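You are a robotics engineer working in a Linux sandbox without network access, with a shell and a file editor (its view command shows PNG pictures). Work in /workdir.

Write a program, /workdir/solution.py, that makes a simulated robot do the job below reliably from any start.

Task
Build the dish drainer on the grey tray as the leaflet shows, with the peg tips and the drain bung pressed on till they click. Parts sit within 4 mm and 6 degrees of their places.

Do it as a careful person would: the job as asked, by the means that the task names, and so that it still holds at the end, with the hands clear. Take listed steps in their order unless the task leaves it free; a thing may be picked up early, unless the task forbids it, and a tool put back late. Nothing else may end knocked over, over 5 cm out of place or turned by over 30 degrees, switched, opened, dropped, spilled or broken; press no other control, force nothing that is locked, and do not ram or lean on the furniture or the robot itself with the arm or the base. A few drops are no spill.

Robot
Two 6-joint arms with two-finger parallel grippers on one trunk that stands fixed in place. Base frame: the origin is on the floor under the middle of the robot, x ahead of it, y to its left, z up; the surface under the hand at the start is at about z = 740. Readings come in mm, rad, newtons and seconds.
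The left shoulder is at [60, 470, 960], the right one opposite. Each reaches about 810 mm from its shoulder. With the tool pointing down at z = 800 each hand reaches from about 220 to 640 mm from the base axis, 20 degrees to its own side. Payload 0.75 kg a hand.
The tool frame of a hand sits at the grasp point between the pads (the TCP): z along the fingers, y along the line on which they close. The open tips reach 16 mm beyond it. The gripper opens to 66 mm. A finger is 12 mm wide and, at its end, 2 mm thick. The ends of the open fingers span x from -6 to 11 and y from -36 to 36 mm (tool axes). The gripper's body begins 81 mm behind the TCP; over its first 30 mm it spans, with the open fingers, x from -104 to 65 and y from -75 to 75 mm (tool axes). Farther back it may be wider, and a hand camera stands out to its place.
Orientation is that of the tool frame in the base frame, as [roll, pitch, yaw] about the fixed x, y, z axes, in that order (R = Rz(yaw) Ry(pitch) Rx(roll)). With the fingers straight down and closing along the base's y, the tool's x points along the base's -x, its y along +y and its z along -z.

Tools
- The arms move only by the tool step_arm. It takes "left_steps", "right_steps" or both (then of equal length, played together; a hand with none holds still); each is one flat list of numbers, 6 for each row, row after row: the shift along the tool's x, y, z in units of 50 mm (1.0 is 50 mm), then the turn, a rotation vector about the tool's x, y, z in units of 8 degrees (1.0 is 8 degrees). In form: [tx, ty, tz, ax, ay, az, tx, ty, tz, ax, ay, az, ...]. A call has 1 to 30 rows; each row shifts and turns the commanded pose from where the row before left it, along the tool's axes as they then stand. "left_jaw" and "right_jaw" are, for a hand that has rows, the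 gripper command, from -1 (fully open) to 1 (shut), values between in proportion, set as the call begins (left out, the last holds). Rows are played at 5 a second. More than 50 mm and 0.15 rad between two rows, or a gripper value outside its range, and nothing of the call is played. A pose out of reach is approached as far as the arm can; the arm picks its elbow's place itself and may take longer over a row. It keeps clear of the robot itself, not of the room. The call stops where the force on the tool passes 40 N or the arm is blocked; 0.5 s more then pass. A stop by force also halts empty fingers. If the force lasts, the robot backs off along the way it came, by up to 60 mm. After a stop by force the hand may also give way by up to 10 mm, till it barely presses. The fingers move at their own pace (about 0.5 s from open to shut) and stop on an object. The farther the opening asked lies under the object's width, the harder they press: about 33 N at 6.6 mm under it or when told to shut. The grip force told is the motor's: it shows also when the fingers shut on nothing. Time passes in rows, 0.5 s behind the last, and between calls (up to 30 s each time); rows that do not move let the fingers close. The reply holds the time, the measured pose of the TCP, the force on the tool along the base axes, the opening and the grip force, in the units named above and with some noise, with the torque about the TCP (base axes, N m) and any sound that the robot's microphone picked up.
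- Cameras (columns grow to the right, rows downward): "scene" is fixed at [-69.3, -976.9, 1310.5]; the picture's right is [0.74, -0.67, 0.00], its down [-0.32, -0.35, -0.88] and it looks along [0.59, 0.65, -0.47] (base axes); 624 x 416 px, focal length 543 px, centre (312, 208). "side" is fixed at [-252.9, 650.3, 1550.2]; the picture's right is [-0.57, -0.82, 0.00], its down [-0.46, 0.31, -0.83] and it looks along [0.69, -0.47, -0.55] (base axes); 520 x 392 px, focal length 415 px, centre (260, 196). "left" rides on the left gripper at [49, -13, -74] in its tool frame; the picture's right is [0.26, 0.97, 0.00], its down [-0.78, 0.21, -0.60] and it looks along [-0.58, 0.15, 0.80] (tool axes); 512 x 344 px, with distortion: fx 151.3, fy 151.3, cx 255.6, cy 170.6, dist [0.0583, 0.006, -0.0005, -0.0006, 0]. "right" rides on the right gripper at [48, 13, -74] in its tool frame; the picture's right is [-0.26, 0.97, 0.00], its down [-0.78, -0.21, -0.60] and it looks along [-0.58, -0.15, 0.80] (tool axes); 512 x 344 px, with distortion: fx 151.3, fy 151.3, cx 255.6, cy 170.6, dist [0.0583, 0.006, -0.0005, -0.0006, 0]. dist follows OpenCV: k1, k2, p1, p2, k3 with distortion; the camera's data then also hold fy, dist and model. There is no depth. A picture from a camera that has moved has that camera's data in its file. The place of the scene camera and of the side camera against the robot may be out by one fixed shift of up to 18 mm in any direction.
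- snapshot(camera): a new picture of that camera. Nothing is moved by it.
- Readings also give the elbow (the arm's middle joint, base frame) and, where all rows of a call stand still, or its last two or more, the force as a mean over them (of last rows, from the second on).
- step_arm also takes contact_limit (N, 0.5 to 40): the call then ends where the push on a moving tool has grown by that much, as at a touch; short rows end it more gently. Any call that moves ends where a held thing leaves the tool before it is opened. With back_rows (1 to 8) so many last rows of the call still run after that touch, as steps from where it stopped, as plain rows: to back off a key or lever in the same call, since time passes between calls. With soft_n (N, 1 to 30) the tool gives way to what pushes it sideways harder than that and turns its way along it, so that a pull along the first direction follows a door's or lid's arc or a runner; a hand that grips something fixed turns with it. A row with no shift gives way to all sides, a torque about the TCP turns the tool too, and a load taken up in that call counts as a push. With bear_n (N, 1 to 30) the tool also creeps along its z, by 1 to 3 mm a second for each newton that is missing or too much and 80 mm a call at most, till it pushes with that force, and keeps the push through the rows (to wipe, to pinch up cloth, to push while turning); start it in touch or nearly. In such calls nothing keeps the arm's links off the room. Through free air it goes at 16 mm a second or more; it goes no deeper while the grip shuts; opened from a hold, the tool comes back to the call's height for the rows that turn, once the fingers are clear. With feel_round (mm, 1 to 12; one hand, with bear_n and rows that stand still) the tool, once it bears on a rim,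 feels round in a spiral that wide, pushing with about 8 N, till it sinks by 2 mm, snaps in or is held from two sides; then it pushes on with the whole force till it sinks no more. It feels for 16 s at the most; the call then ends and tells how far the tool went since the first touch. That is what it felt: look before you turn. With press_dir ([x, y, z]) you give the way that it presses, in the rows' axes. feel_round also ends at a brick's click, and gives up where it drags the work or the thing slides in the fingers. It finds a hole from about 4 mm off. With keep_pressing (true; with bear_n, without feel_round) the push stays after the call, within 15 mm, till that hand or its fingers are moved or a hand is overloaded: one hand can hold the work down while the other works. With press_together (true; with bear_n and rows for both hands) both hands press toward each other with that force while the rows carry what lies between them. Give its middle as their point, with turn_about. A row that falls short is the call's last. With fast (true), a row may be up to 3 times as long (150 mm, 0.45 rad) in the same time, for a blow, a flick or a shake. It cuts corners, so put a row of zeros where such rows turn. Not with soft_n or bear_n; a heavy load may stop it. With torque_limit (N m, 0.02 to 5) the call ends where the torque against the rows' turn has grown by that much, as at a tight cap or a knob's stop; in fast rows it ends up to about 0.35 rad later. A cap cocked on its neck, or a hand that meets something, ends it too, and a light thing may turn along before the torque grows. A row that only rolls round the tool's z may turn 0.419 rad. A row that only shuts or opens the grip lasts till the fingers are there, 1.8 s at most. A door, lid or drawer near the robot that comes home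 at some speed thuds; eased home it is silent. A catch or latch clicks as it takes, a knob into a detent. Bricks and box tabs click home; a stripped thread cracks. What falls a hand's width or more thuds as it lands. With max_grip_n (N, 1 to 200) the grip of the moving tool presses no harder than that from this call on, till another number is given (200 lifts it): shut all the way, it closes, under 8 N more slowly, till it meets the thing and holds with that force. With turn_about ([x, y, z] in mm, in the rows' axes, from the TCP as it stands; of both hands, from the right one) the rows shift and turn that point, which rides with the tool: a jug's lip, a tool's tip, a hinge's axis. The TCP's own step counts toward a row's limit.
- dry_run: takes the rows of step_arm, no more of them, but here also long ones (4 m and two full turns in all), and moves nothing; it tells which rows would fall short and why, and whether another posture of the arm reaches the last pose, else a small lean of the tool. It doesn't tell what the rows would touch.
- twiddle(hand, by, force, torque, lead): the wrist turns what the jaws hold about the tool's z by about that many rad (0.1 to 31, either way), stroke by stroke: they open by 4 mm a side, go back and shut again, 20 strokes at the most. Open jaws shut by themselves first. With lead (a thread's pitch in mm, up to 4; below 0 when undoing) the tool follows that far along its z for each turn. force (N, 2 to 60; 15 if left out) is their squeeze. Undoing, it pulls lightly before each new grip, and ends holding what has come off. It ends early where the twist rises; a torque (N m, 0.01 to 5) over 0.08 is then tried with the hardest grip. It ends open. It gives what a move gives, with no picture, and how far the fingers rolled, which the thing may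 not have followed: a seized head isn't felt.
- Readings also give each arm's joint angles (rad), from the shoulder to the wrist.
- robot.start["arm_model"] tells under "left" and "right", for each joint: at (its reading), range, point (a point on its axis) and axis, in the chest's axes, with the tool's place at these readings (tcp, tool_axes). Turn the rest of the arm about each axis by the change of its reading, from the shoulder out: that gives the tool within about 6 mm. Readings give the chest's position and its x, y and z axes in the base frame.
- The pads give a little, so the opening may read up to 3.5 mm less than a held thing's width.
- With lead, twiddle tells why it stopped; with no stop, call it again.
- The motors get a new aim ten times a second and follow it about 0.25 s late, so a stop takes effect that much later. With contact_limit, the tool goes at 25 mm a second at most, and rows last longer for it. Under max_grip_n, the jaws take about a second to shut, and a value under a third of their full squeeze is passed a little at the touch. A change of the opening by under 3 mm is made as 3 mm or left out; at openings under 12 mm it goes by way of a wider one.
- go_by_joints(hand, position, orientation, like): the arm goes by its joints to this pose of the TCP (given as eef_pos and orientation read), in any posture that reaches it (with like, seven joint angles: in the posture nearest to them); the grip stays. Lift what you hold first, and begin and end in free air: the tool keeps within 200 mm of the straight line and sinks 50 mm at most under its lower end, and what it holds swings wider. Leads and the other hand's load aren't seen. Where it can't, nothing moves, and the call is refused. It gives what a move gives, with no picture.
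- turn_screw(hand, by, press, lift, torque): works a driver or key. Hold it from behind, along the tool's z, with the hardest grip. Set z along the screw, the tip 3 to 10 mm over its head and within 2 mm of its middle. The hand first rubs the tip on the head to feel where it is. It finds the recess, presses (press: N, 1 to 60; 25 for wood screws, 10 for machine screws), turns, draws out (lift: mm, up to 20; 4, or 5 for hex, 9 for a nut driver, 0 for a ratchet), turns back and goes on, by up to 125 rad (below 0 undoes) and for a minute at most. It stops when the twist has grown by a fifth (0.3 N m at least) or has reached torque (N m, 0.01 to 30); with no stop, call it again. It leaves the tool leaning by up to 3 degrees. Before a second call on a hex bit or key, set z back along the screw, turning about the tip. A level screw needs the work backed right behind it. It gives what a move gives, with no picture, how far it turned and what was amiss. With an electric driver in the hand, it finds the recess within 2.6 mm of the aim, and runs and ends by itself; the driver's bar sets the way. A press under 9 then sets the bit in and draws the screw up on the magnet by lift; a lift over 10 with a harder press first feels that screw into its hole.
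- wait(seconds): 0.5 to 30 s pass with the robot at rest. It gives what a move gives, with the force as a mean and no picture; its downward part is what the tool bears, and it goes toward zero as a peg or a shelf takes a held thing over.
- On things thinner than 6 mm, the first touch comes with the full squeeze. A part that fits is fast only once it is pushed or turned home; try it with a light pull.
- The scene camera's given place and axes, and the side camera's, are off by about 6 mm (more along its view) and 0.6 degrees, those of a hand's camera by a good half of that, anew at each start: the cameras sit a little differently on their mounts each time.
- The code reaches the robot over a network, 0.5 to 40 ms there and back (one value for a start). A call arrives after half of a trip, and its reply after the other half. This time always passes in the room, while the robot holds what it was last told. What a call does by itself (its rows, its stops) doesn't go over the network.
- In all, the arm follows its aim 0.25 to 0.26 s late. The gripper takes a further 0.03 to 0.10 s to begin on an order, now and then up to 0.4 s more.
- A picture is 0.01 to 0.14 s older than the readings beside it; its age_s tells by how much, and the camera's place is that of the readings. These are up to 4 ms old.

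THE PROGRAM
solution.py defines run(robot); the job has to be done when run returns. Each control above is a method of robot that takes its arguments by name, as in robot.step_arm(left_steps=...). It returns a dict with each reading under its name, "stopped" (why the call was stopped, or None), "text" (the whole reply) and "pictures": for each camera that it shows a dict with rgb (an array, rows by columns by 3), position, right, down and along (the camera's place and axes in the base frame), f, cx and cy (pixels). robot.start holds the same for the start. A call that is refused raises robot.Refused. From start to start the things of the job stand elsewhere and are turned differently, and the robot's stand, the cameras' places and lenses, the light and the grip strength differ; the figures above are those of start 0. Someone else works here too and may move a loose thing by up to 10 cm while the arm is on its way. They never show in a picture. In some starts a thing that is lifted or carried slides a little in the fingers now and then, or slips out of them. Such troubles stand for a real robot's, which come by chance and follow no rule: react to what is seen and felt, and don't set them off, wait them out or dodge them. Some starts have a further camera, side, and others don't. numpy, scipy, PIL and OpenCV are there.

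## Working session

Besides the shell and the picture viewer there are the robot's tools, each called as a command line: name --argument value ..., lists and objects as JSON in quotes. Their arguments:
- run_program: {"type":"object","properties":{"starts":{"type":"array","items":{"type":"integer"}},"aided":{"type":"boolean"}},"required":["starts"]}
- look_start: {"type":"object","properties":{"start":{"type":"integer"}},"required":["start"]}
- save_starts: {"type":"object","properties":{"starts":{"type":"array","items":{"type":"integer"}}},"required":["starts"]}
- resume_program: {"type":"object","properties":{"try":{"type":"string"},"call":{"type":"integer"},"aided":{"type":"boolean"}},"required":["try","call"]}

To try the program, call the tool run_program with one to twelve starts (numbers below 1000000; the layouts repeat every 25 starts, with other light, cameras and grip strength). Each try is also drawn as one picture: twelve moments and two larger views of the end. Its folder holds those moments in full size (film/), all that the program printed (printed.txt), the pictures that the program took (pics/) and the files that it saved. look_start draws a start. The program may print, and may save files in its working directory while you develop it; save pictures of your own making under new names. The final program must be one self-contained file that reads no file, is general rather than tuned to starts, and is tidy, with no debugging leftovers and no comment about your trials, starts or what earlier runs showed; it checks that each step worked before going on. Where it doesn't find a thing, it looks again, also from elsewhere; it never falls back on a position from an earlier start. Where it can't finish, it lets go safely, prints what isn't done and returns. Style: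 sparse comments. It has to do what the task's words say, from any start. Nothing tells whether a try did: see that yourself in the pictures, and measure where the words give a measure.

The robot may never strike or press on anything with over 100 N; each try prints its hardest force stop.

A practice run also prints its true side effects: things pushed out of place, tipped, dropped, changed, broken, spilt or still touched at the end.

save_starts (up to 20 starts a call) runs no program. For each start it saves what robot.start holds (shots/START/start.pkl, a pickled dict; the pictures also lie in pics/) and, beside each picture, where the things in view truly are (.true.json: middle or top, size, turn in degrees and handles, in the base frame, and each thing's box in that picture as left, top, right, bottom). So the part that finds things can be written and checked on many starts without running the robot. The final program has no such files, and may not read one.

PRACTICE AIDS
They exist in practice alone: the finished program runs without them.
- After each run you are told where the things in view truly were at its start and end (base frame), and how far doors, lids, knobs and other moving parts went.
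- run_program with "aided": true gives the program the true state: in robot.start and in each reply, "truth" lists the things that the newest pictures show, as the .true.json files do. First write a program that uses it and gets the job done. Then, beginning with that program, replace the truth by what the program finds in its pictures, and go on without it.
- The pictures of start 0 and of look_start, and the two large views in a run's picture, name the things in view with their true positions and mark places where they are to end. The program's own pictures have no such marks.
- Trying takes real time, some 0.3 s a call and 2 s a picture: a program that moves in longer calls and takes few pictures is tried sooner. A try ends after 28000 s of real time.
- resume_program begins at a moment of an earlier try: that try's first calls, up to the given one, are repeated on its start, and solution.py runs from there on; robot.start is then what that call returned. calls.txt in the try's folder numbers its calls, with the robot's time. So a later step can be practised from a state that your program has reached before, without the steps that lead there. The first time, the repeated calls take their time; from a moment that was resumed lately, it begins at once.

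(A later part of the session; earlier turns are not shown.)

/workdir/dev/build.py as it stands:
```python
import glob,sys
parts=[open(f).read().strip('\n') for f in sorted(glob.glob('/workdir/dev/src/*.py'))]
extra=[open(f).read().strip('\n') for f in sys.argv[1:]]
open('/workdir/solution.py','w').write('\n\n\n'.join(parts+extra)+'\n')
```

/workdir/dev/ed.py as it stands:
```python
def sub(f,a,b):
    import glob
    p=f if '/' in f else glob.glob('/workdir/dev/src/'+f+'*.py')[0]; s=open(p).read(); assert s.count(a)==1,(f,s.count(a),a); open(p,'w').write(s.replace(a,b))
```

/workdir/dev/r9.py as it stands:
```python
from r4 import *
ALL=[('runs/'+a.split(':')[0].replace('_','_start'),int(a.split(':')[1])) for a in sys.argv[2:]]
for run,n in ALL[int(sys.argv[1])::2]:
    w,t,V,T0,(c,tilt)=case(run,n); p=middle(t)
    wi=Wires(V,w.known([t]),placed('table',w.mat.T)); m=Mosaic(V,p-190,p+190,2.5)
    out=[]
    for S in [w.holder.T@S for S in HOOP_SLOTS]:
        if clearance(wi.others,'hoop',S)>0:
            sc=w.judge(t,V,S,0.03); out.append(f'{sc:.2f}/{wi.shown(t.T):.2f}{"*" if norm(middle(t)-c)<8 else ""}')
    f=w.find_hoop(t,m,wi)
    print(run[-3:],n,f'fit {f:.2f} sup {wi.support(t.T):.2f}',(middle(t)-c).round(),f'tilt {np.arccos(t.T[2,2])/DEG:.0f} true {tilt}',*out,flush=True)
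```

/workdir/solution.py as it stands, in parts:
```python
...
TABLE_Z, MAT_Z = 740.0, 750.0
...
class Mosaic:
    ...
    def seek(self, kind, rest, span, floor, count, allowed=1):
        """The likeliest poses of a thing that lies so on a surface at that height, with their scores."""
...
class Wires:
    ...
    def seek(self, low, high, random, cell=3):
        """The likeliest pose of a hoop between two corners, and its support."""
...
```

run_program --starts '[200,202,203,205,207,211,212,215,216,218,219,223]' --aided true

```text
start 200: the program ran to its end; ended at 667 s after 222 calls; force stops 0; side effects: drainer hoop5 on the floor; picture: runs/022_start200/film.png
truly, at the start (base frame, mm): drainer tray middle [470.0, -260.0, 761.0], turned -90.0 degrees; hoop rail middle [470.0, -465.0, 761.0], turned 0.0 degrees; hoop rail middle [470.0, -521.0, 761.0], turned 0.0 degrees; peg rail middle [470.0, -579.0, 762.0], turned 0.0 degrees; plate hoop middle [556.0, 135.0, 800.0], turned -90.0 degrees; plate hoop middle [556.0, 101.0, 800.0], turned -90.0 degrees; plate hoop middle [556.0, 67.0, 800.0], turned -90.0 degrees; plate hoop middle [556.0, 33.0, 800.0], turned -90.0 degrees; plate hoop middle [556.0, -1.0, 800.0], turned -90.0 degrees; plate hoop middle [556.0, -35.0, 800.0], turned -90.0 degrees; glass peg middle [430.0, 115.0, 813.0], turned -90.0 degrees; glass peg middle [430.0, 50.0, 813.0], turned -90.0 degrees; glass peg middle [430.0, -15.0, 813.0], turned -90.0 degrees; cutlery cup middle [625.0, -664.0, 786.0], turned 60.0 degrees; lift out strainer middle [482.0, -671.0, 795.0], turned 29.0 degrees; peg tip middle [384.0, -56.0, 759.0], turned -99.0 degrees
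truly, at the end (base frame, mm): drainer tray middle [470.0, -261.0, 761.0], turned -90.0 degrees; hoop rail middle [470.0, -465.0, 761.0], turned 0.0 degrees; hoop rail middle [470.0, -521.0, 761.0], turned 0.0 degrees; peg rail middle [470.0, -579.0, 762.0], turned 0.0 degrees; plate hoop middle [556.0, 135.0, 800.0], turned -90.0 degrees; plate hoop middle [556.0, 101.0, 800.0], turned -90.0 degrees; plate hoop middle [556.0, 67.0, 800.0], turned -90.0 degrees; plate hoop middle [556.0, 33.0, 800.0], turned -90.0 degrees; plate hoop middle [556.0, -1.0, 800.0], turned -90.0 degrees; plate hoop middle [378.0, 207.0, 3.0], turned -136.0 degrees; glass peg middle [430.0, 115.0, 813.0], turned -90.0 degrees; glass peg middle [430.0, 50.0, 813.0], turned -90.0 degrees; glass peg middle [427.0, -11.0, 813.0], turned -102.0 degrees; cutlery cup middle [625.0, -664.0, 786.0], turned 60.0 degrees; lift out strainer middle [482.0, -671.0, 795.0], turned 29.0 degrees; peg tip middle [384.0, -56.0, 759.0], turned -99.0 degrees
stopped early
done 0 setbacks 2 calls 222 cpu 458 wall 1678

start 202: the program ran to its end; ended at 522 s after 179 calls; force stops 0; side effects: none; picture: runs/022_start202/film.png
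truly, at the start (base frame, mm): drainer tray middle [462.0, -255.0, 761.0], turned -92.0 degrees; hoop rail middle [456.0, -460.0, 761.0], turned -2.0 degrees; hoop rail middle [415.0, -519.0, 761.0], turned -4.0 degrees; peg rail middle [453.0, -574.0, 762.0], turned -2.0 degrees; plate hoop middle [559.0, 137.0, 800.0], turned -92.0 degrees; plate hoop middle [558.0, 103.0, 800.0], turned -92.0 degrees; plate hoop middle [557.0, 69.0, 800.0], turned -92.0 degrees; plate hoop middle [556.0, 35.0, 800.0], turned -92.0 degrees; plate hoop middle [555.0, 1.0, 800.0], turned -92.0 degrees; plate hoop middle [554.0, -33.0, 800.0], turned -92.0 degrees; glass peg middle [433.0, 121.0, 813.0], turned -92.0 degrees; glass peg middle [431.0, 56.0, 813.0], turned -92.0 degrees; glass peg middle [429.0, -9.0, 813.0], turned -92.0 degrees; cutlery cup middle [566.0, -656.0, 786.0], turned -65.0 degrees; lift out strainer middle [474.0, -654.0, 795.0], turned 42.0 degrees; peg tip middle [313.0, 44.0, 759.0], turned -59.0 degrees
truly, at the end (base frame, mm): drainer tray middle [506.0, -260.0, 761.0], turned -91.0 degrees; hoop rail middle [456.0, -460.0, 761.0], turned -2.0 degrees; hoop rail middle [415.0, -519.0, 761.0], turned -4.0 degrees; peg rail middle [453.0, -574.0, 762.0], turned -2.0 degrees; plate hoop middle [559.0, 137.0, 800.0], turned -92.0 degrees; plate hoop middle [558.0, 103.0, 800.0], turned -92.0 degrees; plate hoop middle [557.0, 69.0, 800.0], turned -92.0 degrees; plate hoop middle [556.0, 35.0, 800.0], turned -92.0 degrees; plate hoop middle [555.0, 1.0, 800.0], turned -92.0 degrees; plate hoop middle [352.0, 123.0, 753.0], turned -23.0 degrees; glass peg middle [432.0, 121.0, 813.0], turned -97.0 degrees; glass peg middle [431.0, 56.0, 813.0],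 turned -92.0 degrees; glass peg middle [429.0, -9.0, 813.0], turned -92.0 degrees; cutlery cup middle [566.0, -656.0, 786.0], turned -65.0 degrees; lift out strainer middle [474.0, -654.0, 795.0], turned 42.0 degrees; peg tip middle [313.0, 44.0, 759.0], turned -59.0 degrees
stopped early
done 0 setbacks 2 calls 179 cpu 206 wall 1172

start 203: the program ran to its end; ended at 490 s after 173 calls; force stops 0; side effects: none; picture: runs/022_start203/film.png
truly, at the start (base frame, mm): drainer tray middle [470.0, -260.0, 761.0], turned -90.0 degrees; hoop rail middle [470.0, -465.0, 761.0], turned 0.0 degrees; hoop rail middle [470.0, -521.0, 761.0], turned 0.0 degrees; peg rail middle [507.0, -582.0, 762.0], turned -8.0 degrees; plate hoop middle [556.0, 135.0, 800.0], turned -90.0 degrees; plate hoop middle [556.0, 101.0, 800.0], turned -90.0 degrees; plate hoop middle [556.0, 67.0, 800.0], turned -90.0 degrees; plate hoop middle [556.0, 33.0, 800.0], turned -90.0 degrees; plate hoop middle [556.0, -1.0, 800.0], turned -90.0 degrees; plate hoop middle [556.0, -35.0, 800.0], turned -90.0 degrees; glass peg middle [430.0, 115.0, 813.0], turned -90.0 degrees; glass peg middle [430.0, 50.0, 813.0], turned -90.0 degrees; glass peg middle [430.0, -15.0, 813.0], turned -90.0 degrees; cutlery cup middle [604.0, -665.0, 786.0], turned -123.0 degrees; lift out strainer middle [369.0, -673.0, 795.0], turned -138.0 degrees; peg tip middle [290.0, -125.0, 749.0], turned -84.0 degrees
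truly, at the end (base frame, mm): drainer tray middle [470.0, -260.0, 761.0], turned -90.0 degrees; hoop rail middle [470.0, -465.0, 761.0], turned 0.0 degrees; hoop rail middle [470.0, -521.0, 761.0], turned 0.0 degrees; peg rail middle [507.0, -582.0, 762.0], turned -8.0 degrees; plate hoop middle [556.0, 135.0, 800.0], turned -90.0 degrees; plate hoop middle [556.0, 101.0, 800.0], turned -90.0 degrees; plate hoop middle [556.0, 67.0, 800.0], turned -90.0 degrees; plate hoop middle [556.0, 33.0, 800.0], turned -90.0 degrees; plate hoop middle [556.0, -1.0, 800.0], turned -90.0 degrees; plate hoop middle [346.0, 20.0, 753.0], turned 25.0 degrees; glass peg middle [430.0, 115.0, 813.0], turned -90.0 degrees; glass peg middle [430.0, 50.0, 813.0], turned -90.0 degrees; glass peg middle [430.0, -15.0, 813.0], turned -90.0 degrees; cutlery cup middle [604.0, -665.0, 786.0], turned -123.0 degrees; lift out strainer middle [369.0, -673.0, 795.0], turned -138.0 degrees; peg tip middle [290.0, -125.0, 749.0], turned -84.0 degrees
stopped early
done 0 setbacks 2 calls 173 cpu 195 wall 1165

start 205: the program ran to its end; ended at 513 s after 163 calls; force stops 0; side effects: none; picture: runs/022_start205/film.png
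truly, at the start (base frame, mm): drainer tray middle [470.0, -260.0, 761.0], turned -90.0 degrees; hoop rail middle [470.0, -465.0, 761.0], turned 0.0 degrees; hoop rail middle [470.0, -521.0, 761.0], turned 0.0 degrees; peg rail middle [470.0, -579.0, 762.0], turned 0.0 degrees; plate hoop middle [556.0, 135.0, 800.0], turned -90.0 degrees; plate hoop middle [556.0, 101.0, 800.0], turned -90.0 degrees; plate hoop middle [556.0, 67.0, 800.0], turned -90.0 degrees; plate hoop middle [556.0, 33.0, 800.0], turned -90.0 degrees; plate hoop middle [556.0, -1.0, 800.0], turned -90.0 degrees; plate hoop middle [556.0, -35.0, 800.0], turned -90.0 degrees; glass peg middle [430.0, 115.0, 813.0], turned -90.0 degrees; glass peg middle [430.0, 50.0, 813.0], turned -90.0 degrees; glass peg middle [430.0, -15.0, 813.0], turned -90.0 degrees; cutlery cup middle [451.0, -661.0, 786.0], turned -110.0 degrees; lift out strainer middle [341.0, -671.0, 795.0], turned -12.0 degrees; peg tip middle [340.0, 89.0, 759.0], turned 26.0 degrees
truly, at the end (base frame, mm): drainer tray middle [470.0, -260.0, 761.0], turned -90.0 degrees; hoop rail middle [470.0, -465.0, 761.0], turned 0.0 degrees; hoop rail middle [470.0, -521.0, 761.0], turned 0.0 degrees; peg rail middle [470.0, -579.0, 762.0], turned 0.0 degrees; plate hoop middle [556.0, 135.0, 800.0], turned -90.0 degrees; plate hoop middle [556.0, 101.0, 800.0], turned -90.0 degrees; plate hoop middle [555.0, 67.0, 800.0], turned -90.0 degrees; plate hoop middle [555.0, 33.0, 800.0], turned -90.0 degrees; plate hoop middle [555.0, -1.0, 800.0], turned -90.0 degrees; plate hoop middle [333.0, -76.0, 791.0], turned -76.0 degrees; glass peg middle [430.0, 115.0, 813.0], turned -90.0 degrees; glass peg middle [429.0, 50.0, 813.0], turned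 -90.0 degrees; glass peg middle [429.0, -15.0, 813.0], turned -90.0 degrees; cutlery cup middle [451.0, -661.0, 786.0], turned -110.0 degrees; lift out strainer middle [341.0, -671.0, 795.0], turned -12.0 degrees; peg tip middle [376.0, 29.0, 759.0], turned 26.0 degrees
stopped early
done 0 setbacks 1 calls 163 cpu 256 wall 1285

start 207: the program ran to its end; ended at 496 s after 169 calls; force stops 0; side effects: drainer hoop5 is still touched; picture: runs/022_start207/film.png
truly, at the start (base frame, mm): drainer tray middle [470.0, -260.0, 761.0], turned -90.0 degrees; hoop rail middle [516.0, -471.0, 761.0], turned 176.0 degrees; hoop rail middle [470.0, -521.0, 761.0], turned 0.0 degrees; peg rail middle [470.0, -579.0, 762.0], turned 0.0 degrees; plate hoop middle [556.0, 135.0, 800.0], turned -90.0 degrees; plate hoop middle [556.0, 101.0, 800.0], turned -90.0 degrees; plate hoop middle [556.0, 67.0, 800.0], turned -90.0 degrees; plate hoop middle [556.0, 33.0, 800.0], turned -90.0 degrees; plate hoop middle [556.0, -1.0, 800.0], turned -90.0 degrees; plate hoop middle [556.0, -35.0, 800.0], turned -90.0 degrees; glass peg middle [430.0, 115.0, 813.0], turned -90.0 degrees; glass peg middle [430.0, 50.0, 813.0], turned -90.0 degrees; glass peg middle [430.0, -15.0, 813.0], turned -90.0 degrees; cutlery cup middle [656.0, -667.0, 781.0], turned 138.0 degrees; lift out strainer middle [470.0, -655.0, 795.0], turned -90.0 degrees; peg tip middle [347.0, -72.0, 759.0], turned 89.0 degrees
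truly, at the end (base frame, mm): drainer tray middle [470.0, -260.0, 761.0], turned -90.0 degrees; hoop rail middle [516.0, -471.0, 761.0], turned 176.0 degrees; hoop rail middle [470.0, -521.0, 761.0], turned 0.0 degrees; peg rail middle [470.0, -579.0, 762.0], turned 0.0 degrees; plate hoop middle [556.0, 135.0, 800.0], turned -90.0 degrees; plate hoop middle [556.0, 101.0, 800.0], turned -90.0 degrees; plate hoop middle [556.0, 67.0, 800.0], turned -90.0 degrees; plate hoop middle [556.0, 33.0, 800.0], turned -90.0 degrees; plate hoop middle [556.0, -1.0, 800.0], turned -90.0 degrees; plate hoop middle [427.0, 20.0, 988.0], turned -2.0 degrees; glass peg middle [430.0, 115.0, 813.0], turned -90.0 degrees; glass peg middle [430.0, 50.0, 813.0], turned -90.0 degrees; glass peg middle [430.0, -15.0, 813.0], turned -90.0 degrees; cutlery cup middle [656.0, -667.0, 781.0], turned 138.0 degrees; lift out strainer middle [470.0, -655.0, 795.0], turned -90.0 degrees; peg tip middle [437.0, -75.0, 759.0], turned 92.0 degrees
stopped early
done 0 setbacks 1 calls 169 cpu 200 wall 1220

start 211: the program ran to its end; ended at 540 s after 196 calls; force stops 0; side effects: drainer hoop5 is still touched; picture: runs/022_start211/film.png
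truly, at the start (base frame, mm): drainer tray middle [530.0, -156.0, 761.0], turned 179.0 degrees; hoop rail middle [546.0, -320.0, 761.0], turned 2.0 degrees; hoop rail middle [548.0, -376.0, 761.0], turned 2.0 degrees; peg rail middle [550.0, -434.0, 762.0], turned 2.0 degrees; plate hoop middle [609.0, 282.0, 800.0], turned -88.0 degrees; plate hoop middle [610.0, 249.0, 800.0], turned -88.0 degrees; plate hoop middle [612.0, 215.0, 800.0], turned -88.0 degrees; plate hoop middle [613.0, 181.0, 800.0], turned -88.0 degrees; plate hoop middle [614.0, 147.0, 800.0], turned -88.0 degrees; plate hoop middle [616.0, 113.0, 800.0], turned -88.0 degrees; glass peg middle [484.0, 258.0, 813.0], turned -88.0 degrees; glass peg middle [486.0, 193.0, 813.0], turned -88.0 degrees; glass peg middle [489.0, 128.0, 813.0], turned -88.0 degrees; cutlery cup middle [593.0, -523.0, 786.0], turned 22.0 degrees; lift out strainer middle [399.0, -510.0, 795.0], turned 106.0 degrees; peg tip middle [373.0, 10.0, 759.0], turned 17.0 degrees
truly, at the end (base frame, mm): drainer tray middle [530.0, -156.0, 761.0], turned 179.0 degrees; hoop rail middle [546.0, -320.0, 761.0], turned 2.0 degrees; hoop rail middle [548.0, -376.0, 761.0], turned 2.0 degrees; peg rail middle [550.0, -434.0, 762.0], turned 2.0 degrees; plate hoop middle [609.0, 283.0, 800.0], turned -88.0 degrees; plate hoop middle [610.0, 249.0, 800.0], turned -88.0 degrees; plate hoop middle [612.0, 215.0, 800.0], turned -88.0 degrees; plate hoop middle [613.0, 181.0, 800.0], turned -88.0 degrees; plate hoop middle [614.0, 147.0, 800.0], turned -88.0 degrees; plate hoop middle [322.0, 18.0, 912.0], turned -111.0 degrees; glass peg middle [488.0, 262.0, 813.0], turned -99.0 degrees; glass peg middle [487.0, 193.0, 813.0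], turned -89.0 degrees; glass peg middle [489.0, 132.0, 813.0], turned -77.0 degrees; cutlery cup middle [593.0, -523.0, 786.0], turned 22.0 degrees; lift out strainer middle [399.0, -510.0, 795.0], turned 106.0 degrees; peg tip middle [373.0, 10.0, 759.0], turned 17.0 degrees
stopped early
done 0 setbacks 2 calls 196 cpu 189 wall 1187

start 212: the program ran to its end; ended at 485 s after 169 calls; force stops 0; side effects: none; picture: runs/022_start212/film.png
truly, at the start (base frame, mm): drainer tray middle [417.0, -268.0, 761.0], turned -90.0 degrees; hoop rail middle [417.0, -473.0, 761.0], turned 0.0 degrees; hoop rail middle [417.0, -529.0, 761.0], turned 0.0 degrees; peg rail middle [417.0, -587.0, 762.0], turned 0.0 degrees; plate hoop middle [503.0, 127.0, 800.0], turned -90.0 degrees; plate hoop middle [503.0, 93.0, 800.0], turned -90.0 degrees; plate hoop middle [503.0, 59.0, 800.0], turned -90.0 degrees; plate hoop middle [503.0, 25.0, 800.0], turned -90.0 degrees; plate hoop middle [503.0, -9.0, 800.0], turned -90.0 degrees; plate hoop middle [503.0, -43.0, 800.0], turned -90.0 degrees; glass peg middle [377.0, 107.0, 813.0], turned -90.0 degrees; glass peg middle [377.0, 42.0, 813.0], turned -90.0 degrees; glass peg middle [377.0, -23.0, 813.0], turned -90.0 degrees; cutlery cup middle [517.0, -663.0, 786.0], turned -90.0 degrees; lift out strainer middle [269.0, -357.0, 795.0], turned 1.0 degrees; peg tip middle [265.0, -69.0, 759.0], turned -54.0 degrees
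truly, at the end (base frame, mm): drainer tray middle [417.0, -268.0, 761.0], turned -90.0 degrees; hoop rail middle [417.0, -473.0, 761.0], turned 0.0 degrees; hoop rail middle [417.0, -529.0, 761.0], turned 0.0 degrees; peg rail middle [417.0, -587.0, 762.0], turned 0.0 degrees; plate hoop middle [503.0, 128.0, 800.0], turned -90.0 degrees; plate hoop middle [503.0, 93.0, 800.0], turned -90.0 degrees; plate hoop middle [503.0, 59.0, 800.0], turned -90.0 degrees; plate hoop middle [503.0, 25.0, 800.0], turned -90.0 degrees; plate hoop middle [503.0, -8.0, 800.0], turned -90.0 degrees; plate hoop middle [400.0, -160.0, 764.0], turned -94.0 degrees; glass peg middle [377.0, 108.0, 813.0], turned -90.0 degrees; glass peg middle [377.0, 43.0, 813.0], turned -90.0 degrees; glass peg middle [377.0, -22.0, 813.0], turned -90.0 degrees; cutlery cup middle [517.0, -663.0, 786.0], turned -90.0 degrees; lift out strainer middle [269.0, -357.0, 795.0], turned 1.0 degrees; peg tip middle [265.0, -69.0, 759.0], turned -54.0 degrees
stopped early
done 0 setbacks 2 calls 169 cpu 193 wall 1152

start 215: the program ran to its end; ended at 500 s after 175 calls; force stops 0; side effects: drainer hoop5 is still touched; picture: runs/022_start215/film.png
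truly, at the start (base frame, mm): drainer tray middle [454.0, -310.0, 761.0], turned -90.0 degrees; hoop rail middle [454.0, -515.0, 761.0], turned 0.0 degrees; hoop rail middle [454.0, -571.0, 761.0], turned 0.0 degrees; peg rail middle [454.0, -629.0, 762.0], turned 0.0 degrees; plate hoop middle [539.0, 85.0, 800.0], turned -90.0 degrees; plate hoop middle [539.0, 51.0, 800.0], turned -90.0 degrees; plate hoop middle [539.0, 17.0, 800.0], turned -90.0 degrees; plate hoop middle [539.0, -17.0, 800.0], turned -90.0 degrees; plate hoop middle [539.0, -51.0, 800.0], turned -90.0 degrees; plate hoop middle [539.0, -85.0, 800.0], turned -90.0 degrees; glass peg middle [413.0, 65.0, 813.0], turned -90.0 degrees; glass peg middle [413.0, 0.0, 813.0], turned -90.0 degrees; glass peg middle [413.0, -65.0, 813.0], turned -90.0 degrees; cutlery cup middle [588.0, -702.0, 786.0], turned -3.0 degrees; lift out strainer middle [454.0, -705.0, 795.0], turned -90.0 degrees; peg tip middle [350.0, -36.0, 759.0], turned 137.0 degrees
truly, at the end (base frame, mm): drainer tray middle [454.0, -310.0, 761.0], turned -90.0 degrees; hoop rail middle [454.0, -515.0, 761.0], turned 0.0 degrees; hoop rail middle [454.0, -571.0, 761.0], turned 0.0 degrees; peg rail middle [454.0, -629.0, 762.0], turned 0.0 degrees; plate hoop middle [539.0, 85.0, 800.0], turned -90.0 degrees; plate hoop middle [539.0, 51.0, 800.0], turned -90.0 degrees; plate hoop middle [539.0, 17.0, 800.0], turned -90.0 degrees; plate hoop middle [539.0, -17.0, 800.0], turned -90.0 degrees; plate hoop middle [539.0, -51.0, 800.0], turned -90.0 degrees; plate hoop middle [368.0, -26.0, 987.0], turned 51.0 degrees; glass peg middle [413.0, 65.0, 813.0], turned -90.0 degrees; glass peg middle [413.0, 0.0, 813.0], turned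 -90.0 degrees; glass peg middle [413.0, -65.0, 813.0], turned -90.0 degrees; cutlery cup middle [595.0, -717.0, 786.0], turned 7.0 degrees; lift out strainer middle [454.0, -705.0, 795.0], turned -90.0 degrees; peg tip middle [350.0, -36.0, 759.0], turned 137.0 degrees
stopped early
done 0 setbacks 2 calls 175 cpu 193 wall 1189

start 216: the program ran to its end; ended at 693 s after 227 calls; force stops 0; side effects: drainer hoop5 on the floor; picture: runs/022_start216/film.png
truly, at the start (base frame, mm): drainer tray middle [437.0, -270.0, 761.0], turned -87.0 degrees; hoop rail middle [410.0, -468.0, 761.0], turned -1.0 degrees; hoop rail middle [410.0, -524.0, 761.0], turned -1.0 degrees; peg rail middle [409.0, -582.0, 762.0], turned -1.0 degrees; plate hoop middle [504.0, 131.0, 800.0], turned -91.0 degrees; plate hoop middle [504.0, 97.0, 800.0], turned -91.0 degrees; plate hoop middle [503.0, 63.0, 800.0], turned -91.0 degrees; plate hoop middle [503.0, 29.0, 800.0], turned -91.0 degrees; plate hoop middle [502.0, -5.0, 800.0], turned -91.0 degrees; plate hoop middle [502.0, -39.0, 800.0], turned -91.0 degrees; glass peg middle [378.0, 112.0, 813.0], turned -91.0 degrees; glass peg middle [377.0, 47.0, 813.0], turned -91.0 degrees; glass peg middle [376.0, -18.0, 813.0], turned -91.0 degrees; cutlery cup middle [588.0, -664.0, 783.0], turned 77.0 degrees; lift out strainer middle [483.0, -654.0, 795.0], turned -80.0 degrees; peg tip middle [277.0, -174.0, 759.0], turned 4.0 degrees
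truly, at the end (base frame, mm): drainer tray middle [437.0, -270.0, 761.0], turned -87.0 degrees; hoop rail middle [410.0, -468.0, 761.0], turned -1.0 degrees; hoop rail middle [410.0, -524.0, 761.0], turned -1.0 degrees; peg rail middle [409.0, -582.0, 762.0], turned -1.0 degrees; plate hoop middle [504.0, 131.0, 800.0], turned -91.0 degrees; plate hoop middle [504.0, 97.0, 800.0], turned -91.0 degrees; plate hoop middle [503.0, 63.0, 800.0], turned -91.0 degrees; plate hoop middle [503.0, 29.0, 800.0], turned -91.0 degrees; plate hoop middle [503.0, -5.0, 800.0], turned -91.0 degrees; plate hoop middle [189.0, 338.0, 3.0], turned 122.0 degrees; glass peg middle [378.0, 112.0, 813.0], turned -91.0 degrees; glass peg middle [377.0, 47.0, 813.0], turned -91.0 degrees; glass peg middle [376.0, -18.0, 813.0], turned -91.0 degrees; cutlery cup middle [588.0, -664.0, 783.0], turned 77.0 degrees; lift out strainer middle [483.0, -654.0, 795.0], turned -80.0 degrees; peg tip middle [277.0, -174.0, 759.0], turned 4.0 degrees
stopped early
done 0 setbacks 2 calls 227 cpu 437 wall 1579

start 218: the program ran to its end; ended at 797 s after 257 calls; force stops 0; side effects: drainer hoop5 on the floor; picture: runs/022_start218/film.png
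truly, at the start (base frame, mm): drainer tray middle [437.0, -250.0, 761.0], turned 89.0 degrees; hoop rail middle [470.0, -465.0, 761.0], turned 0.0 degrees; hoop rail middle [470.0, -521.0, 761.0], turned 0.0 degrees; peg rail middle [470.0, -579.0, 762.0], turned 0.0 degrees; plate hoop middle [556.0, 135.0, 800.0], turned -90.0 degrees; plate hoop middle [556.0, 101.0, 800.0], turned -90.0 degrees; plate hoop middle [556.0, 67.0, 800.0], turned -90.0 degrees; plate hoop middle [556.0, 33.0, 800.0], turned -90.0 degrees; plate hoop middle [556.0, -1.0, 800.0], turned -90.0 degrees; plate hoop middle [556.0, -35.0, 800.0], turned -90.0 degrees; glass peg middle [430.0, 115.0, 813.0], turned -90.0 degrees; glass peg middle [430.0, 50.0, 813.0], turned -90.0 degrees; glass peg middle [430.0, -15.0, 813.0], turned -90.0 degrees; cutlery cup middle [601.0, -659.0, 786.0], turned 77.0 degrees; lift out strainer middle [381.0, -640.0, 795.0], turned -154.0 degrees; peg tip middle [293.0, 89.0, 749.0], turned 90.0 degrees
truly, at the end (base frame, mm): drainer tray middle [437.0, -250.0, 761.0], turned 89.0 degrees; hoop rail middle [470.0, -465.0, 761.0], turned 0.0 degrees; hoop rail middle [470.0, -521.0, 761.0], turned 0.0 degrees; peg rail middle [470.0, -579.0, 762.0], turned 0.0 degrees; plate hoop middle [556.0, 136.0, 800.0], turned -91.0 degrees; plate hoop middle [555.0, 102.0, 800.0], turned -91.0 degrees; plate hoop middle [555.0, 68.0, 800.0], turned -91.0 degrees; plate hoop middle [555.0, 34.0, 800.0], turned -91.0 degrees; plate hoop middle [555.0, 0.0, 800.0], turned -90.0 degrees; plate hoop middle [436.0, 236.0, 3.0], turned 175.0 degrees; glass peg middle [429.0, 118.0, 813.0], turned -91.0 degrees; glass peg middle [429.0, 52.0, 813.0], turned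 -91.0 degrees; glass peg middle [428.0, -13.0, 813.0], turned -91.0 degrees; cutlery cup middle [625.0, -659.0, 786.0], turned 71.0 degrees; lift out strainer middle [381.0, -640.0, 795.0], turned -154.0 degrees; peg tip middle [293.0, 89.0, 749.0], turned 90.0 degrees
stopped early
done 0 setbacks 2 calls 257 cpu 560 wall 1799

start 219: the program ran to its end; ended at 374 s after 108 calls; force stops 0; side effects: none; picture: runs/022_start219/film.png
truly, at the start (base frame, mm): drainer tray middle [465.0, -61.0, 761.0], turned 3.0 degrees; hoop rail middle [470.0, -315.0, 761.0], turned 0.0 degrees; hoop rail middle [397.0, -249.0, 761.0], turned 180.0 degrees; peg rail middle [470.0, -429.0, 762.0], turned 0.0 degrees; plate hoop middle [556.0, 285.0, 800.0], turned -90.0 degrees; plate hoop middle [556.0, 251.0, 800.0], turned -90.0 degrees; plate hoop middle [556.0, 217.0, 800.0], turned -90.0 degrees; plate hoop middle [556.0, 183.0, 800.0], turned -90.0 degrees; plate hoop middle [556.0, 149.0, 800.0], turned -90.0 degrees; plate hoop middle [556.0, 115.0, 800.0], turned -90.0 degrees; glass peg middle [430.0, 265.0, 813.0], turned -90.0 degrees; glass peg middle [430.0, 200.0, 813.0], turned -90.0 degrees; glass peg middle [430.0, 135.0, 813.0], turned -90.0 degrees; cutlery cup middle [319.0, -498.0, 786.0], turned 56.0 degrees; lift out strainer middle [502.0, -491.0, 795.0], turned -166.0 degrees; peg tip middle [325.0, 262.0, 759.0], turned 52.0 degrees
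truly, at the end (base frame, mm): drainer tray middle [465.0, -61.0, 761.0], turned 3.0 degrees; hoop rail middle [470.0, -315.0, 761.0], turned 0.0 degrees; hoop rail middle [397.0, -249.0, 761.0], turned 180.0 degrees; peg rail middle [470.0, -429.0, 762.0], turned 0.0 degrees; plate hoop middle [556.0, 285.0, 800.0], turned -90.0 degrees; plate hoop middle [556.0, 251.0, 800.0], turned -90.0 degrees; plate hoop middle [556.0, 217.0, 800.0], turned -90.0 degrees; plate hoop middle [556.0, 183.0, 800.0], turned -90.0 degrees; plate hoop middle [556.0, 149.0, 800.0], turned -90.0 degrees; plate hoop middle [424.0, 212.0, 806.0], turned -113.0 degrees; glass peg middle [430.0, 266.0, 813.0], turned -90.0 degrees; glass peg middle [430.0, 197.0, 813.0], turned -90.0 degrees; glass peg middle [430.0, 136.0, 813.0], turned -90.0 degrees; cutlery cup middle [319.0, -498.0, 786.0], turned 56.0 degrees; lift out strainer middle [502.0, -491.0, 795.0], turned -166.0 degrees; peg tip middle [325.0, 262.0, 759.0], turned 52.0 degrees
stopped early
done 0 setbacks 1 calls 108 cpu 226 wall 1179

start 223: the program ran to its end; ended at 443 s after 145 calls; force stops 0; side effects: none; picture: runs/022_start223/film.png
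truly, at the start (base frame, mm): drainer tray middle [513.0, -181.0, 761.0], turned 90.0 degrees; hoop rail middle [520.0, -365.0, 761.0], turned 0.0 degrees; hoop rail middle [520.0, -421.0, 761.0], turned 0.0 degrees; peg rail middle [520.0, -479.0, 762.0], turned 0.0 degrees; plate hoop middle [606.0, 235.0, 800.0], turned -90.0 degrees; plate hoop middle [606.0, 201.0, 800.0], turned -90.0 degrees; plate hoop middle [606.0, 167.0, 800.0], turned -90.0 degrees; plate hoop middle [606.0, 133.0, 800.0], turned -90.0 degrees; plate hoop middle [606.0, 99.0, 800.0], turned -90.0 degrees; plate hoop middle [606.0, 65.0, 800.0], turned -90.0 degrees; glass peg middle [480.0, 215.0, 813.0], turned -90.0 degrees; glass peg middle [480.0, 150.0, 813.0], turned -90.0 degrees; glass peg middle [480.0, 85.0, 813.0], turned -90.0 degrees; cutlery cup middle [620.0, -555.0, 786.0], turned -90.0 degrees; lift out strainer middle [419.0, -558.0, 795.0], turned 76.0 degrees; peg tip middle [412.0, 31.0, 759.0], turned -91.0 degrees
truly, at the end (base frame, mm): drainer tray middle [513.0, -181.0, 761.0], turned 90.0 degrees; hoop rail middle [520.0, -365.0, 761.0], turned 0.0 degrees; hoop rail middle [520.0, -421.0, 761.0], turned 0.0 degrees; peg rail middle [520.0, -479.0, 762.0], turned 0.0 degrees; plate hoop middle [606.0, 235.0, 800.0], turned -90.0 degrees; plate hoop middle [606.0, 201.0, 800.0], turned -90.0 degrees; plate hoop middle [606.0, 167.0, 800.0], turned -90.0 degrees; plate hoop middle [606.0, 133.0, 800.0], turned -90.0 degrees; plate hoop middle [606.0, 99.0, 800.0], turned -90.0 degrees; plate hoop middle [411.0, 204.0, 765.0], turned 180.0 degrees; glass peg middle [480.0, 215.0, 813.0], turned -90.0 degrees; glass peg middle [480.0, 150.0, 813.0],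 turned -90.0 degrees; glass peg middle [480.0, 85.0, 813.0], turned -90.0 degrees; cutlery cup middle [620.0, -555.0, 786.0], turned -90.0 degrees; lift out strainer middle [419.0, -558.0, 795.0], turned 76.0 degrees; peg tip middle [412.0, 31.0, 759.0], turned -91.0 degrees
stopped early
done 0 setbacks 2 calls 145 cpu 200 wall 1163
```

```bash
cd /workdir; python dev/d1.py 022 | cut -c1-110
```

```text
runs/022_start200
69 DROP 6 [411. -68. 863.] cpu 75
  88 find hoop 6 0.80 s0.40 v7 [406. -58. 775.] tilt 61 nz 0.88 err [ 1. -1.  2.] 62
  100 find hoop 6 0.80 s0.45 v12 [406. -59. 774.] tilt 62 nz 0.89 err [ 1. -2.  1.] 62
  100 plan hoop left 12 [384. -20. 799.] pass 
  113 fetched [ 0.  19.   4.7  0.1  1.1 45.1]
  134 plan hoop right 2 [ 346.  -61. 1004.]  
  135 released [0.1 4.7 0. ] 1.15
137 DROP 6 [333.  28. 861.] cpu 141
  156 find hoop 6 0.24 s0.08 v7 [328. 240. 849.] tilt 98 nz 0.95 err [-228.  105.   49.] 0
  191 find hoop 6 0.39 s0.13 v23 [ 727. -280.  794.] tilt 97 nz 0.07 err [257. 185.  33.] 0
  201 find hoop 6 0.38 s0.13 v28 [ 732. -279.  790.] tilt 97 nz 0.36 err [262. 186.  29.] 0
  201 find hoop 6 0.38 s0.13 v28 [ 729. -280.  792.] tilt 100 nz 0.29 err [259. 185.  31.] 0
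  212 find hoop 6 0.41 s0.14 v33 [ 728. -277.  789.] tilt 98 nz 0.45 err [258. 188.  28.] 0
  212 find hoop 6 0.34 s0.11 v33 [ 724. -279.  794.] tilt 111 nz 0.32 err [254. 186.  33.] 0
  222 find hoop 6 0.42 s0.14 v38 [ 730. -279.  787.] tilt 97 nz 0.52 err [260. 186.  26.] 0
  222 plan hoop right 7 [565.  -2. 849.]  
runs/022_start202
78 DROP 6 [339.   5. 849.] cpu 103
  99 find hoop 6 0.80 s0.46 v7 [352.  48. 757.] tilt 90 nz 1.00 err [5. 1. 4.] 90
  111 find hoop 6 0.80 s0.59 v12 [353.  48. 757.] tilt 90 nz 1.00 err [6. 1. 4.] 90
  111 plan hoop left 16 [316.  87. 770.] pass 
  124 fetched [ 3.  19.   5.8  0.6  1.   0.2]
  144 plan hoop right 4 [ 312.   54. 1012.]  
  145 released [0.  4.6 0. ] 0.88
147 DROP 6 [350. 110. 841.] cpu 164
  168 find hoop 6 0.80 s0.48 v7 [358. 122. 757.] tilt 90 nz 1.00 err [ 6. -1.  4.] 90
  179 find hoop 6 0.80 s0.55 v12 [357. 122. 757.] tilt 90 nz 1.00 err [ 5. -1.  4.] 90
  179 plan hoop left 15 [365. 175. 770.] pass 
runs/022_start203
72 DROP 6 [ 371. -141.  858.] cpu 85
  93 find hoop 6 0.80 s0.41 v7 [ 346. -111.  764.] tilt 102 nz 0.98 err [ 5. -3.  0.] 104
  104 find hoop 6 0.80 s0.50 v12 [ 345. -110.  764.] tilt 102 nz 0.98 err [ 4. -2.  0.] 104
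  104 plan hoop left 14 [301. -83. 766.] pass 
  117 fetched [ 0.  19.   4.8  0.3  1.  32.6]
  138 plan hoop right 4 [ 339.  -66. 1009.]  
  139 released [0.1 4.8 0. ] 0.87
141 DROP 6 [404. -21. 857.] cpu 146
  160 find hoop 6 0.80 s0.43 v7 [351.  18. 754.] tilt 90 nz 1.00 err [ 5. -2.  1.] 90
  173 find hoop 6 0.80 s0.53 v12 [352.  18. 754.] tilt 90 nz 1.00 err [ 6. -2.  1.] 90
  173 plan hoop left 14 [307. -10. 768.] pass 
runs/022_start205
130 DROP 6 [346. -73. 855.] cpu 206
  151 find hoop 6 0.80 s0.49 v7 [334. -75. 791.] tilt 6 nz 0.01 err [ 1.  1. -0.] 6
  163 find hoop 6 0.80 s0.55 v12 [333. -75. 791.] tilt 6 nz 0.00 err [-0.  1. -0.] 6
  163 plan hoop right 4 [335. -72. 840.]  
runs/022_start207
85 DROP 6 [ 455. -111.  846.] cpu 127
  104 find hoop 6 0.80 s0.49 v7 [ 456. -158.  760.] tilt 90 nz 1.00 err [3. 8. 2.] 90
  115 find hoop 6 0.80 s0.57 v12 [ 458. -159.  760.] tilt 90 nz 1.00 err [5. 7. 2.] 90
  115 plan hoop right 25 [ 422. -198.  773.] pass 
  128 fetched [ 3.  19.   5.3  0.3  1.   0.2]
  150 plan hoop left 7 [298. -68. 956.] pass 
  169 plan hoop right 3 [ 404.   23. 1029.]  
runs/022_start211
69 DROP 6 [465. 195. 858.] cpu 78
  90 find hoop 6 0.80 s0.49 v7 [437. 278. 754.] tilt 90 nz 1.00 err [-5. -3.  1.] 90
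  101 find hoop 6 0.80 s0.58 v12 [437. 278. 753.] tilt 90 nz 1.00 err [-5. -3.  0.] 90
  101 plan hoop left 18 [405. 309. 767.] pass 
  113 fetched [ 3.  19.   4.4  0.   0.7  0. ]
  132 plan hoop right 6 [ 358.  -46. 1013.]  
  133 released [0.1 4.4 0. ] 1.01
135 DROP 6 [481.  49. 866.] cpu 134
  155 find hoop 6 0.80 s0.55 v7 [483.  71. 763.] tilt 90 nz 0.97 err [-4. -2. -1.] 90
  167 find hoop 6 0.80 s0.61 v12 [483.  71. 763.] tilt 91 nz 0.97 err [-4. -2. -1.] 90
  167 plan hoop left 13 [437.  89. 773.] pass 
  180 fetched [ 0.  19.   4.4  0.2  1.  29.7]
  196 plan hoop right 5 [354.  -9. 936.]  
runs/022_start212
72 DROP 6 [304.   1. 840.] cpu 80
  91 find hoop 6 0.80 s0.46 v7 [290.  49. 755.] tilt 90 nz 1.00 err [-3.  3.  2.] 90
  103 find hoop 6 0.80 s0.56 v12 [291.  49. 755.] tilt 90 nz 1.00 err [-2.  3.  2.] 90
  103 plan hoop left 14 [239.  64. 768.] pass 
  116 fetched [ 3.  19.   6.   0.5  0.8  0.1]
  134 plan hoop right 1 [ 311.   53. 1010.]  
  135 released [0.1 4.5 0. ] 1.06
137 DROP 6 [385. -81. 854.] cpu 144
  158 find hoop 6 0.80 s0.42 v7 [ 397. -153.  765.] tilt 94 nz 1.00 err [-3.  7.  1.] 96
  169 find hoop 6 0.80 s0.46 v12 [ 396. -155.  764.] tilt 94 nz 1.00 err [-4.  5.  0.] 96
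  169 plan hoop right 16 [ 344. -167.  777.] pass 
runs/022_start215
69 DROP 6 [ 360. -187.  851.] cpu 78
  90 find hoop 6 0.80 s0.44 v7 [ 340. -197.  798.] tilt 3 nz 0.02 err [ 4.  2. -0.] 3
  101 find hoop 6 0.80 s0.46 v12 [ 339. -198.  798.] tilt 5 nz 0.06 err [ 3.  1. -0.] 3
  101 plan hoop right 3 [ 342. -190.  847.]  
  113 fetched [ 0.  19.   4.6  0.2  1.1 25.9]
  114 released [0.2 4.6 0. ] 1.07
116 DROP 6 [328. -27. 869.] cpu 133
  135 find hoop 6 0.80 s0.30 v7 [316.  22. 752.] tilt 86 nz 0.99 err [ 2.  4. -0.] 85
  147 find hoop 6 0.80 s0.37 v12 [316.  22. 751.] tilt 85 nz 0.99 err [ 2.  4. -1.] 85
  147 plan hoop left 13 [352.  59. 771.] pass 
  160 fetched [ 3. 19.  5.  1.  1.  7.]
  175 plan hoop right 1 [ 337.  -12. 1022.]  
runs/022_start216
80 DROP 6 [306.  22. 849.] cpu 89
  100 find hoop 6 0.80 s0.45 v7 [307.  48. 768.] tilt 90 nz 0.96 err [ 2. -1.  2.] 90
  114 find hoop 6 0.80 s0.53 v12 [307.  47. 767.] tilt 90 nz 0.97 err [ 2. -2.  1.] 90
  114 plan hoop left 14 [319.  97. 774.] pass 
  127 fetched [ 0.  19.   4.4  0.   1.1 24.4]
  147 plan hoop right 3 [342. -67. 997.]  
  148 released [0.3 4.4 0. ] 0.89
150 DROP 6 [306.  30. 858.] cpu 153
  169 find hoop 6 0.24 s0.08 v7 [ 540. -125.  859.] tilt 100 nz 0.98 err [  37. -120.   59.] 0
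  203 find hoop 6 0.38 s0.12 v23 [ 733. -371.  750.] tilt 86 nz 1.00 err [323.  97. -11.] 0
  205 find hoop 6 0.53 s0.18 v24 [ 703. -381.  794.] tilt 95 nz 0.06 err [293.  87.  33.] 0
  205 find hoop 6 0.42 s0.14 v24 [ 685. -372.  794.] tilt 98 nz 0.23 err [275.  96.  33.] 0
  216 find hoop 6 0.45 s0.15 v29 [ 718. -376.  788.] tilt 90 nz 0.46 err [308.  92.  27.] 0
  216 find hoop 6 0.35 s0.12 v29 [ 652. -323.  786.] tilt 90 nz 0.54 err [242. 145.  25.] 0
  227 find hoop 6 0.41 s0.14 v34 [ 723. -379.  779.] tilt 137 nz 0.67 err [313.  89.  18.] 0
  227 plan hoop right 4 [503.  -8. 850.]  
runs/022_start218
76 DROP 6 [ 533. -114.  869.] cpu 108
  96 find hoop 6 0.80 s0.41 v7 [542. -69. 777.] tilt 84 nz 0.99 err [ 4. -3.  3.] 87
  108 find hoop 6 0.80 s0.53 v12 [542. -68. 778.] tilt 87 nz 1.00 err [ 4. -2.  4.] 87
  108 plan hoop right 29 [489. -53. 792.] pass 
  120 fetched [ 3.  19.   5.1  3.7  0.7 29.1]
  139 plan hoop left 15 [327.  75. 985.] pass 
  157 plan hoop right 12 [343. -21. 944.]  
  158 released [0.1 4.9 0. ] 0.85
160 DROP 6 [342.  92. 870.] cpu 178
  179 find hoop 6 0.35 s0.11 v7 [199.   3. 772.] tilt 56 nz 0.83 err [-356.    3.  -28.] 0
  191 find hoop 6 0.13 s0.04 v12 [286.  95. 790.] tilt 90 nz 0.36 err [-269.   -7.  -10.] 0
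  191 find hoop 6 0.18 s0.06 v12 [553.   0. 890.] tilt 82 nz 0.16 err [-2.  0. 90.] 0
  225 find hoop 6 0.47 s0.15 v28 [ 686. -274.  797.] tilt 100 nz 0.11 err [216. 191.  36.] 0
  235 find hoop 6 0.42 s0.14 v33 [ 687. -281.  791.] tilt 90 nz 0.35 err [217. 184.  30.] 0
  235 find hoop 6 0.47 s0.15 v33 [ 673. -278.  795.] tilt 93 nz 0.03 err [203. 187.  34.] 0
  246 find hoop 6 0.47 s0.15 v38 [ 676. -278.  795.] tilt 94 nz 0.09 err [206. 187.  34.] 0
  246 find hoop 6 0.44 s0.15 v38 [ 677. -278.  795.] tilt 95 nz 0.10 err [207. 187.  34.] 0
  257 find hoop 6 0.46 s0.15 v43 [ 686. -277.  792.] tilt 90 nz 0.29 err [216. 188.  31.] 0
  257 plan hoop right 4 [556.  -5. 852.]  
runs/022_start219
78 DROP 6 [438. 211. 870.] cpu 174
  96 find hoop 6 0.80 s0.44 v7 [433. 209. 808.] tilt 14 nz 0.04 err [ 9. -3.  2.] 15
  108 find hoop 6 0.80 s0.48 v12 [433. 208. 807.] tilt 13 nz 0.03 err [ 9. -4.  1.] 15
  108 plan hoop left 12 [475. 192. 835.] pass 
runs/022_start223
72 DROP 6 [389. 162. 856.] cpu 99
  92 find hoop 6 0.80 s0.37 v7 [393. 162. 797.] tilt 4 nz 0.06 err [-9.  0.  1.] 0
  104 find hoop 6 0.80 s0.42 v12 [393. 160. 797.] tilt 1 nz 0.01 err [-9. -2.  1.] 0
  104 plan hoop right 9 [406. 149. 845.]  
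  113 !! the grip missed the hoop
  133 find hoop 6 0.80 s0.44 v7 [403. 201. 766.] tilt 83 nz 0.98 err [-8. -3.  1.] 82
  145 find hoop 6 0.80 s0.48 v12 [403. 202. 766.] tilt 83 nz 0.98 err [-8. -2.  1.] 82
  145 plan hoop left 13 [419. 250. 773.] pass 
```

```bash
cd /workdir; cat > dev/e65.py <<'E'
from ed import sub
sub('h_', """        T, support = wires.seek(np.r_[mosaic.grid[0, 0], TABLE_Z], np.r_[mosaic.grid[-1, -1], MAT_Z + 130], self.random)
""", """        high = np.minimum(mosaic.grid[-1, -1], self.mat.T[:2, 3] + (125, 1000))  # short of the leaflet, which shows hoops too
        T, support = wires.seek(np.r_[np.minimum(mosaic.grid[0, 0], high - 100), TABLE_Z], np.r_[high, MAT_Z + 130], self.random)
""")
E
python dev/e65.py; python dev/build.py; (python dev/r9.py 0 020_200:218 > /tmp/a0 2>&1 &); timeout 400 python dev/fake.py 11 2>&1 | tail -3; cat /tmp/a0; python dev/build.py; cp -r dev/src dev/src_023; python -m pyflakes solution.py 2>&1 | head; wc solution.py; head -30 solution.py; grep -n "#" solution.py | cut -c1-170
```

```text
11 hr:R5 hr:R1 pr:R0 h:L>18 h:R13/0.05 h:L>14 h:R4/0.27 h:L>12 h:R4/0.22 h:L>14 h:R6/0.12 h:L>13 h:R6/0.12 h:L>11 h:R1/0.24 p:L>6 p:R2 p:L>6 p:R2 p:L>6 p:R2 t:R2 t:L_7@404,15,0 t:R2 t:L_7@404,15,0 t:R2 b:R0 c:R0 s:R0 pending 0 calls 593 rows 2949 99s
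200 218 fit 0.80 sup 0.46 [ 1. -1.  2.] tilt 90 true 90 0.18/0.04
python3.13: No module named pyflakes
  2634  17745 141230 solution.py
"""Builds the dish drainer: rails, hoops, pegs, tips, bung, cup and strainer, in the leaflet's order.

The hand cameras are matched against models of the parts. One filter keeps the poses of all things
and the errors of both arms, so every grasp and fit is aimed by what the last picture showed.
Lengths are in mm and angles in rad.
"""
import collections
import contextlib
import copy
import functools
import itertools
from types import SimpleNamespace

import cv2
import numpy as np
from scipy import ndimage
from scipy.spatial import ConvexHull
from scipy.spatial.transform import Rotation

EX, EY, EZ = np.eye(3)
DEG = np.pi / 180
TABLE_Z, MAT_Z = 740.0, 750.0
inv = np.linalg.inv


def dot(a, b):
    return np.einsum('...i,...i->...', a, b)


def norm(v):
176:# The kit's measures. Places on the tray are from its middle, those on the bench from the middle of the packed hoops.
344:SWELL = 0.3  # pixels by which blur and light can make a thing look stouter or slimmer
1135:HALF_WIDTHS = 1.2 * 1.75 ** np.arange(4)  # of the wire in a picture, in pixels
1461:        high = np.minimum(mosaic.grid[-1, -1], self.mat.T[:2, 3] + (125, 1000))  # short of the leaflet, which shows hoops too
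1550:    if kind == 'hoop':  # best seen from high over the near leg and a little aside; from far aside the legs mirror the rail
1628:STOPS = {kind: [(T, T) for T in QUARTERS[:1 + ('rail' in kind)] @ ways[0][0]] for kind, ways in RESTS.items()}  # as let go, as it then lies
1675:        self.whim, self.worn = 0, collections.Counter()  # added costs, so that a failed plan is not made again
1995:                thing.match = 0  # it was moved, and its row of holes could match in the wrong place
2163:        self.wiry = self.thing.kind == 'hoop' and travel > 0  # the lightest touch turns a wire in the fingers
```

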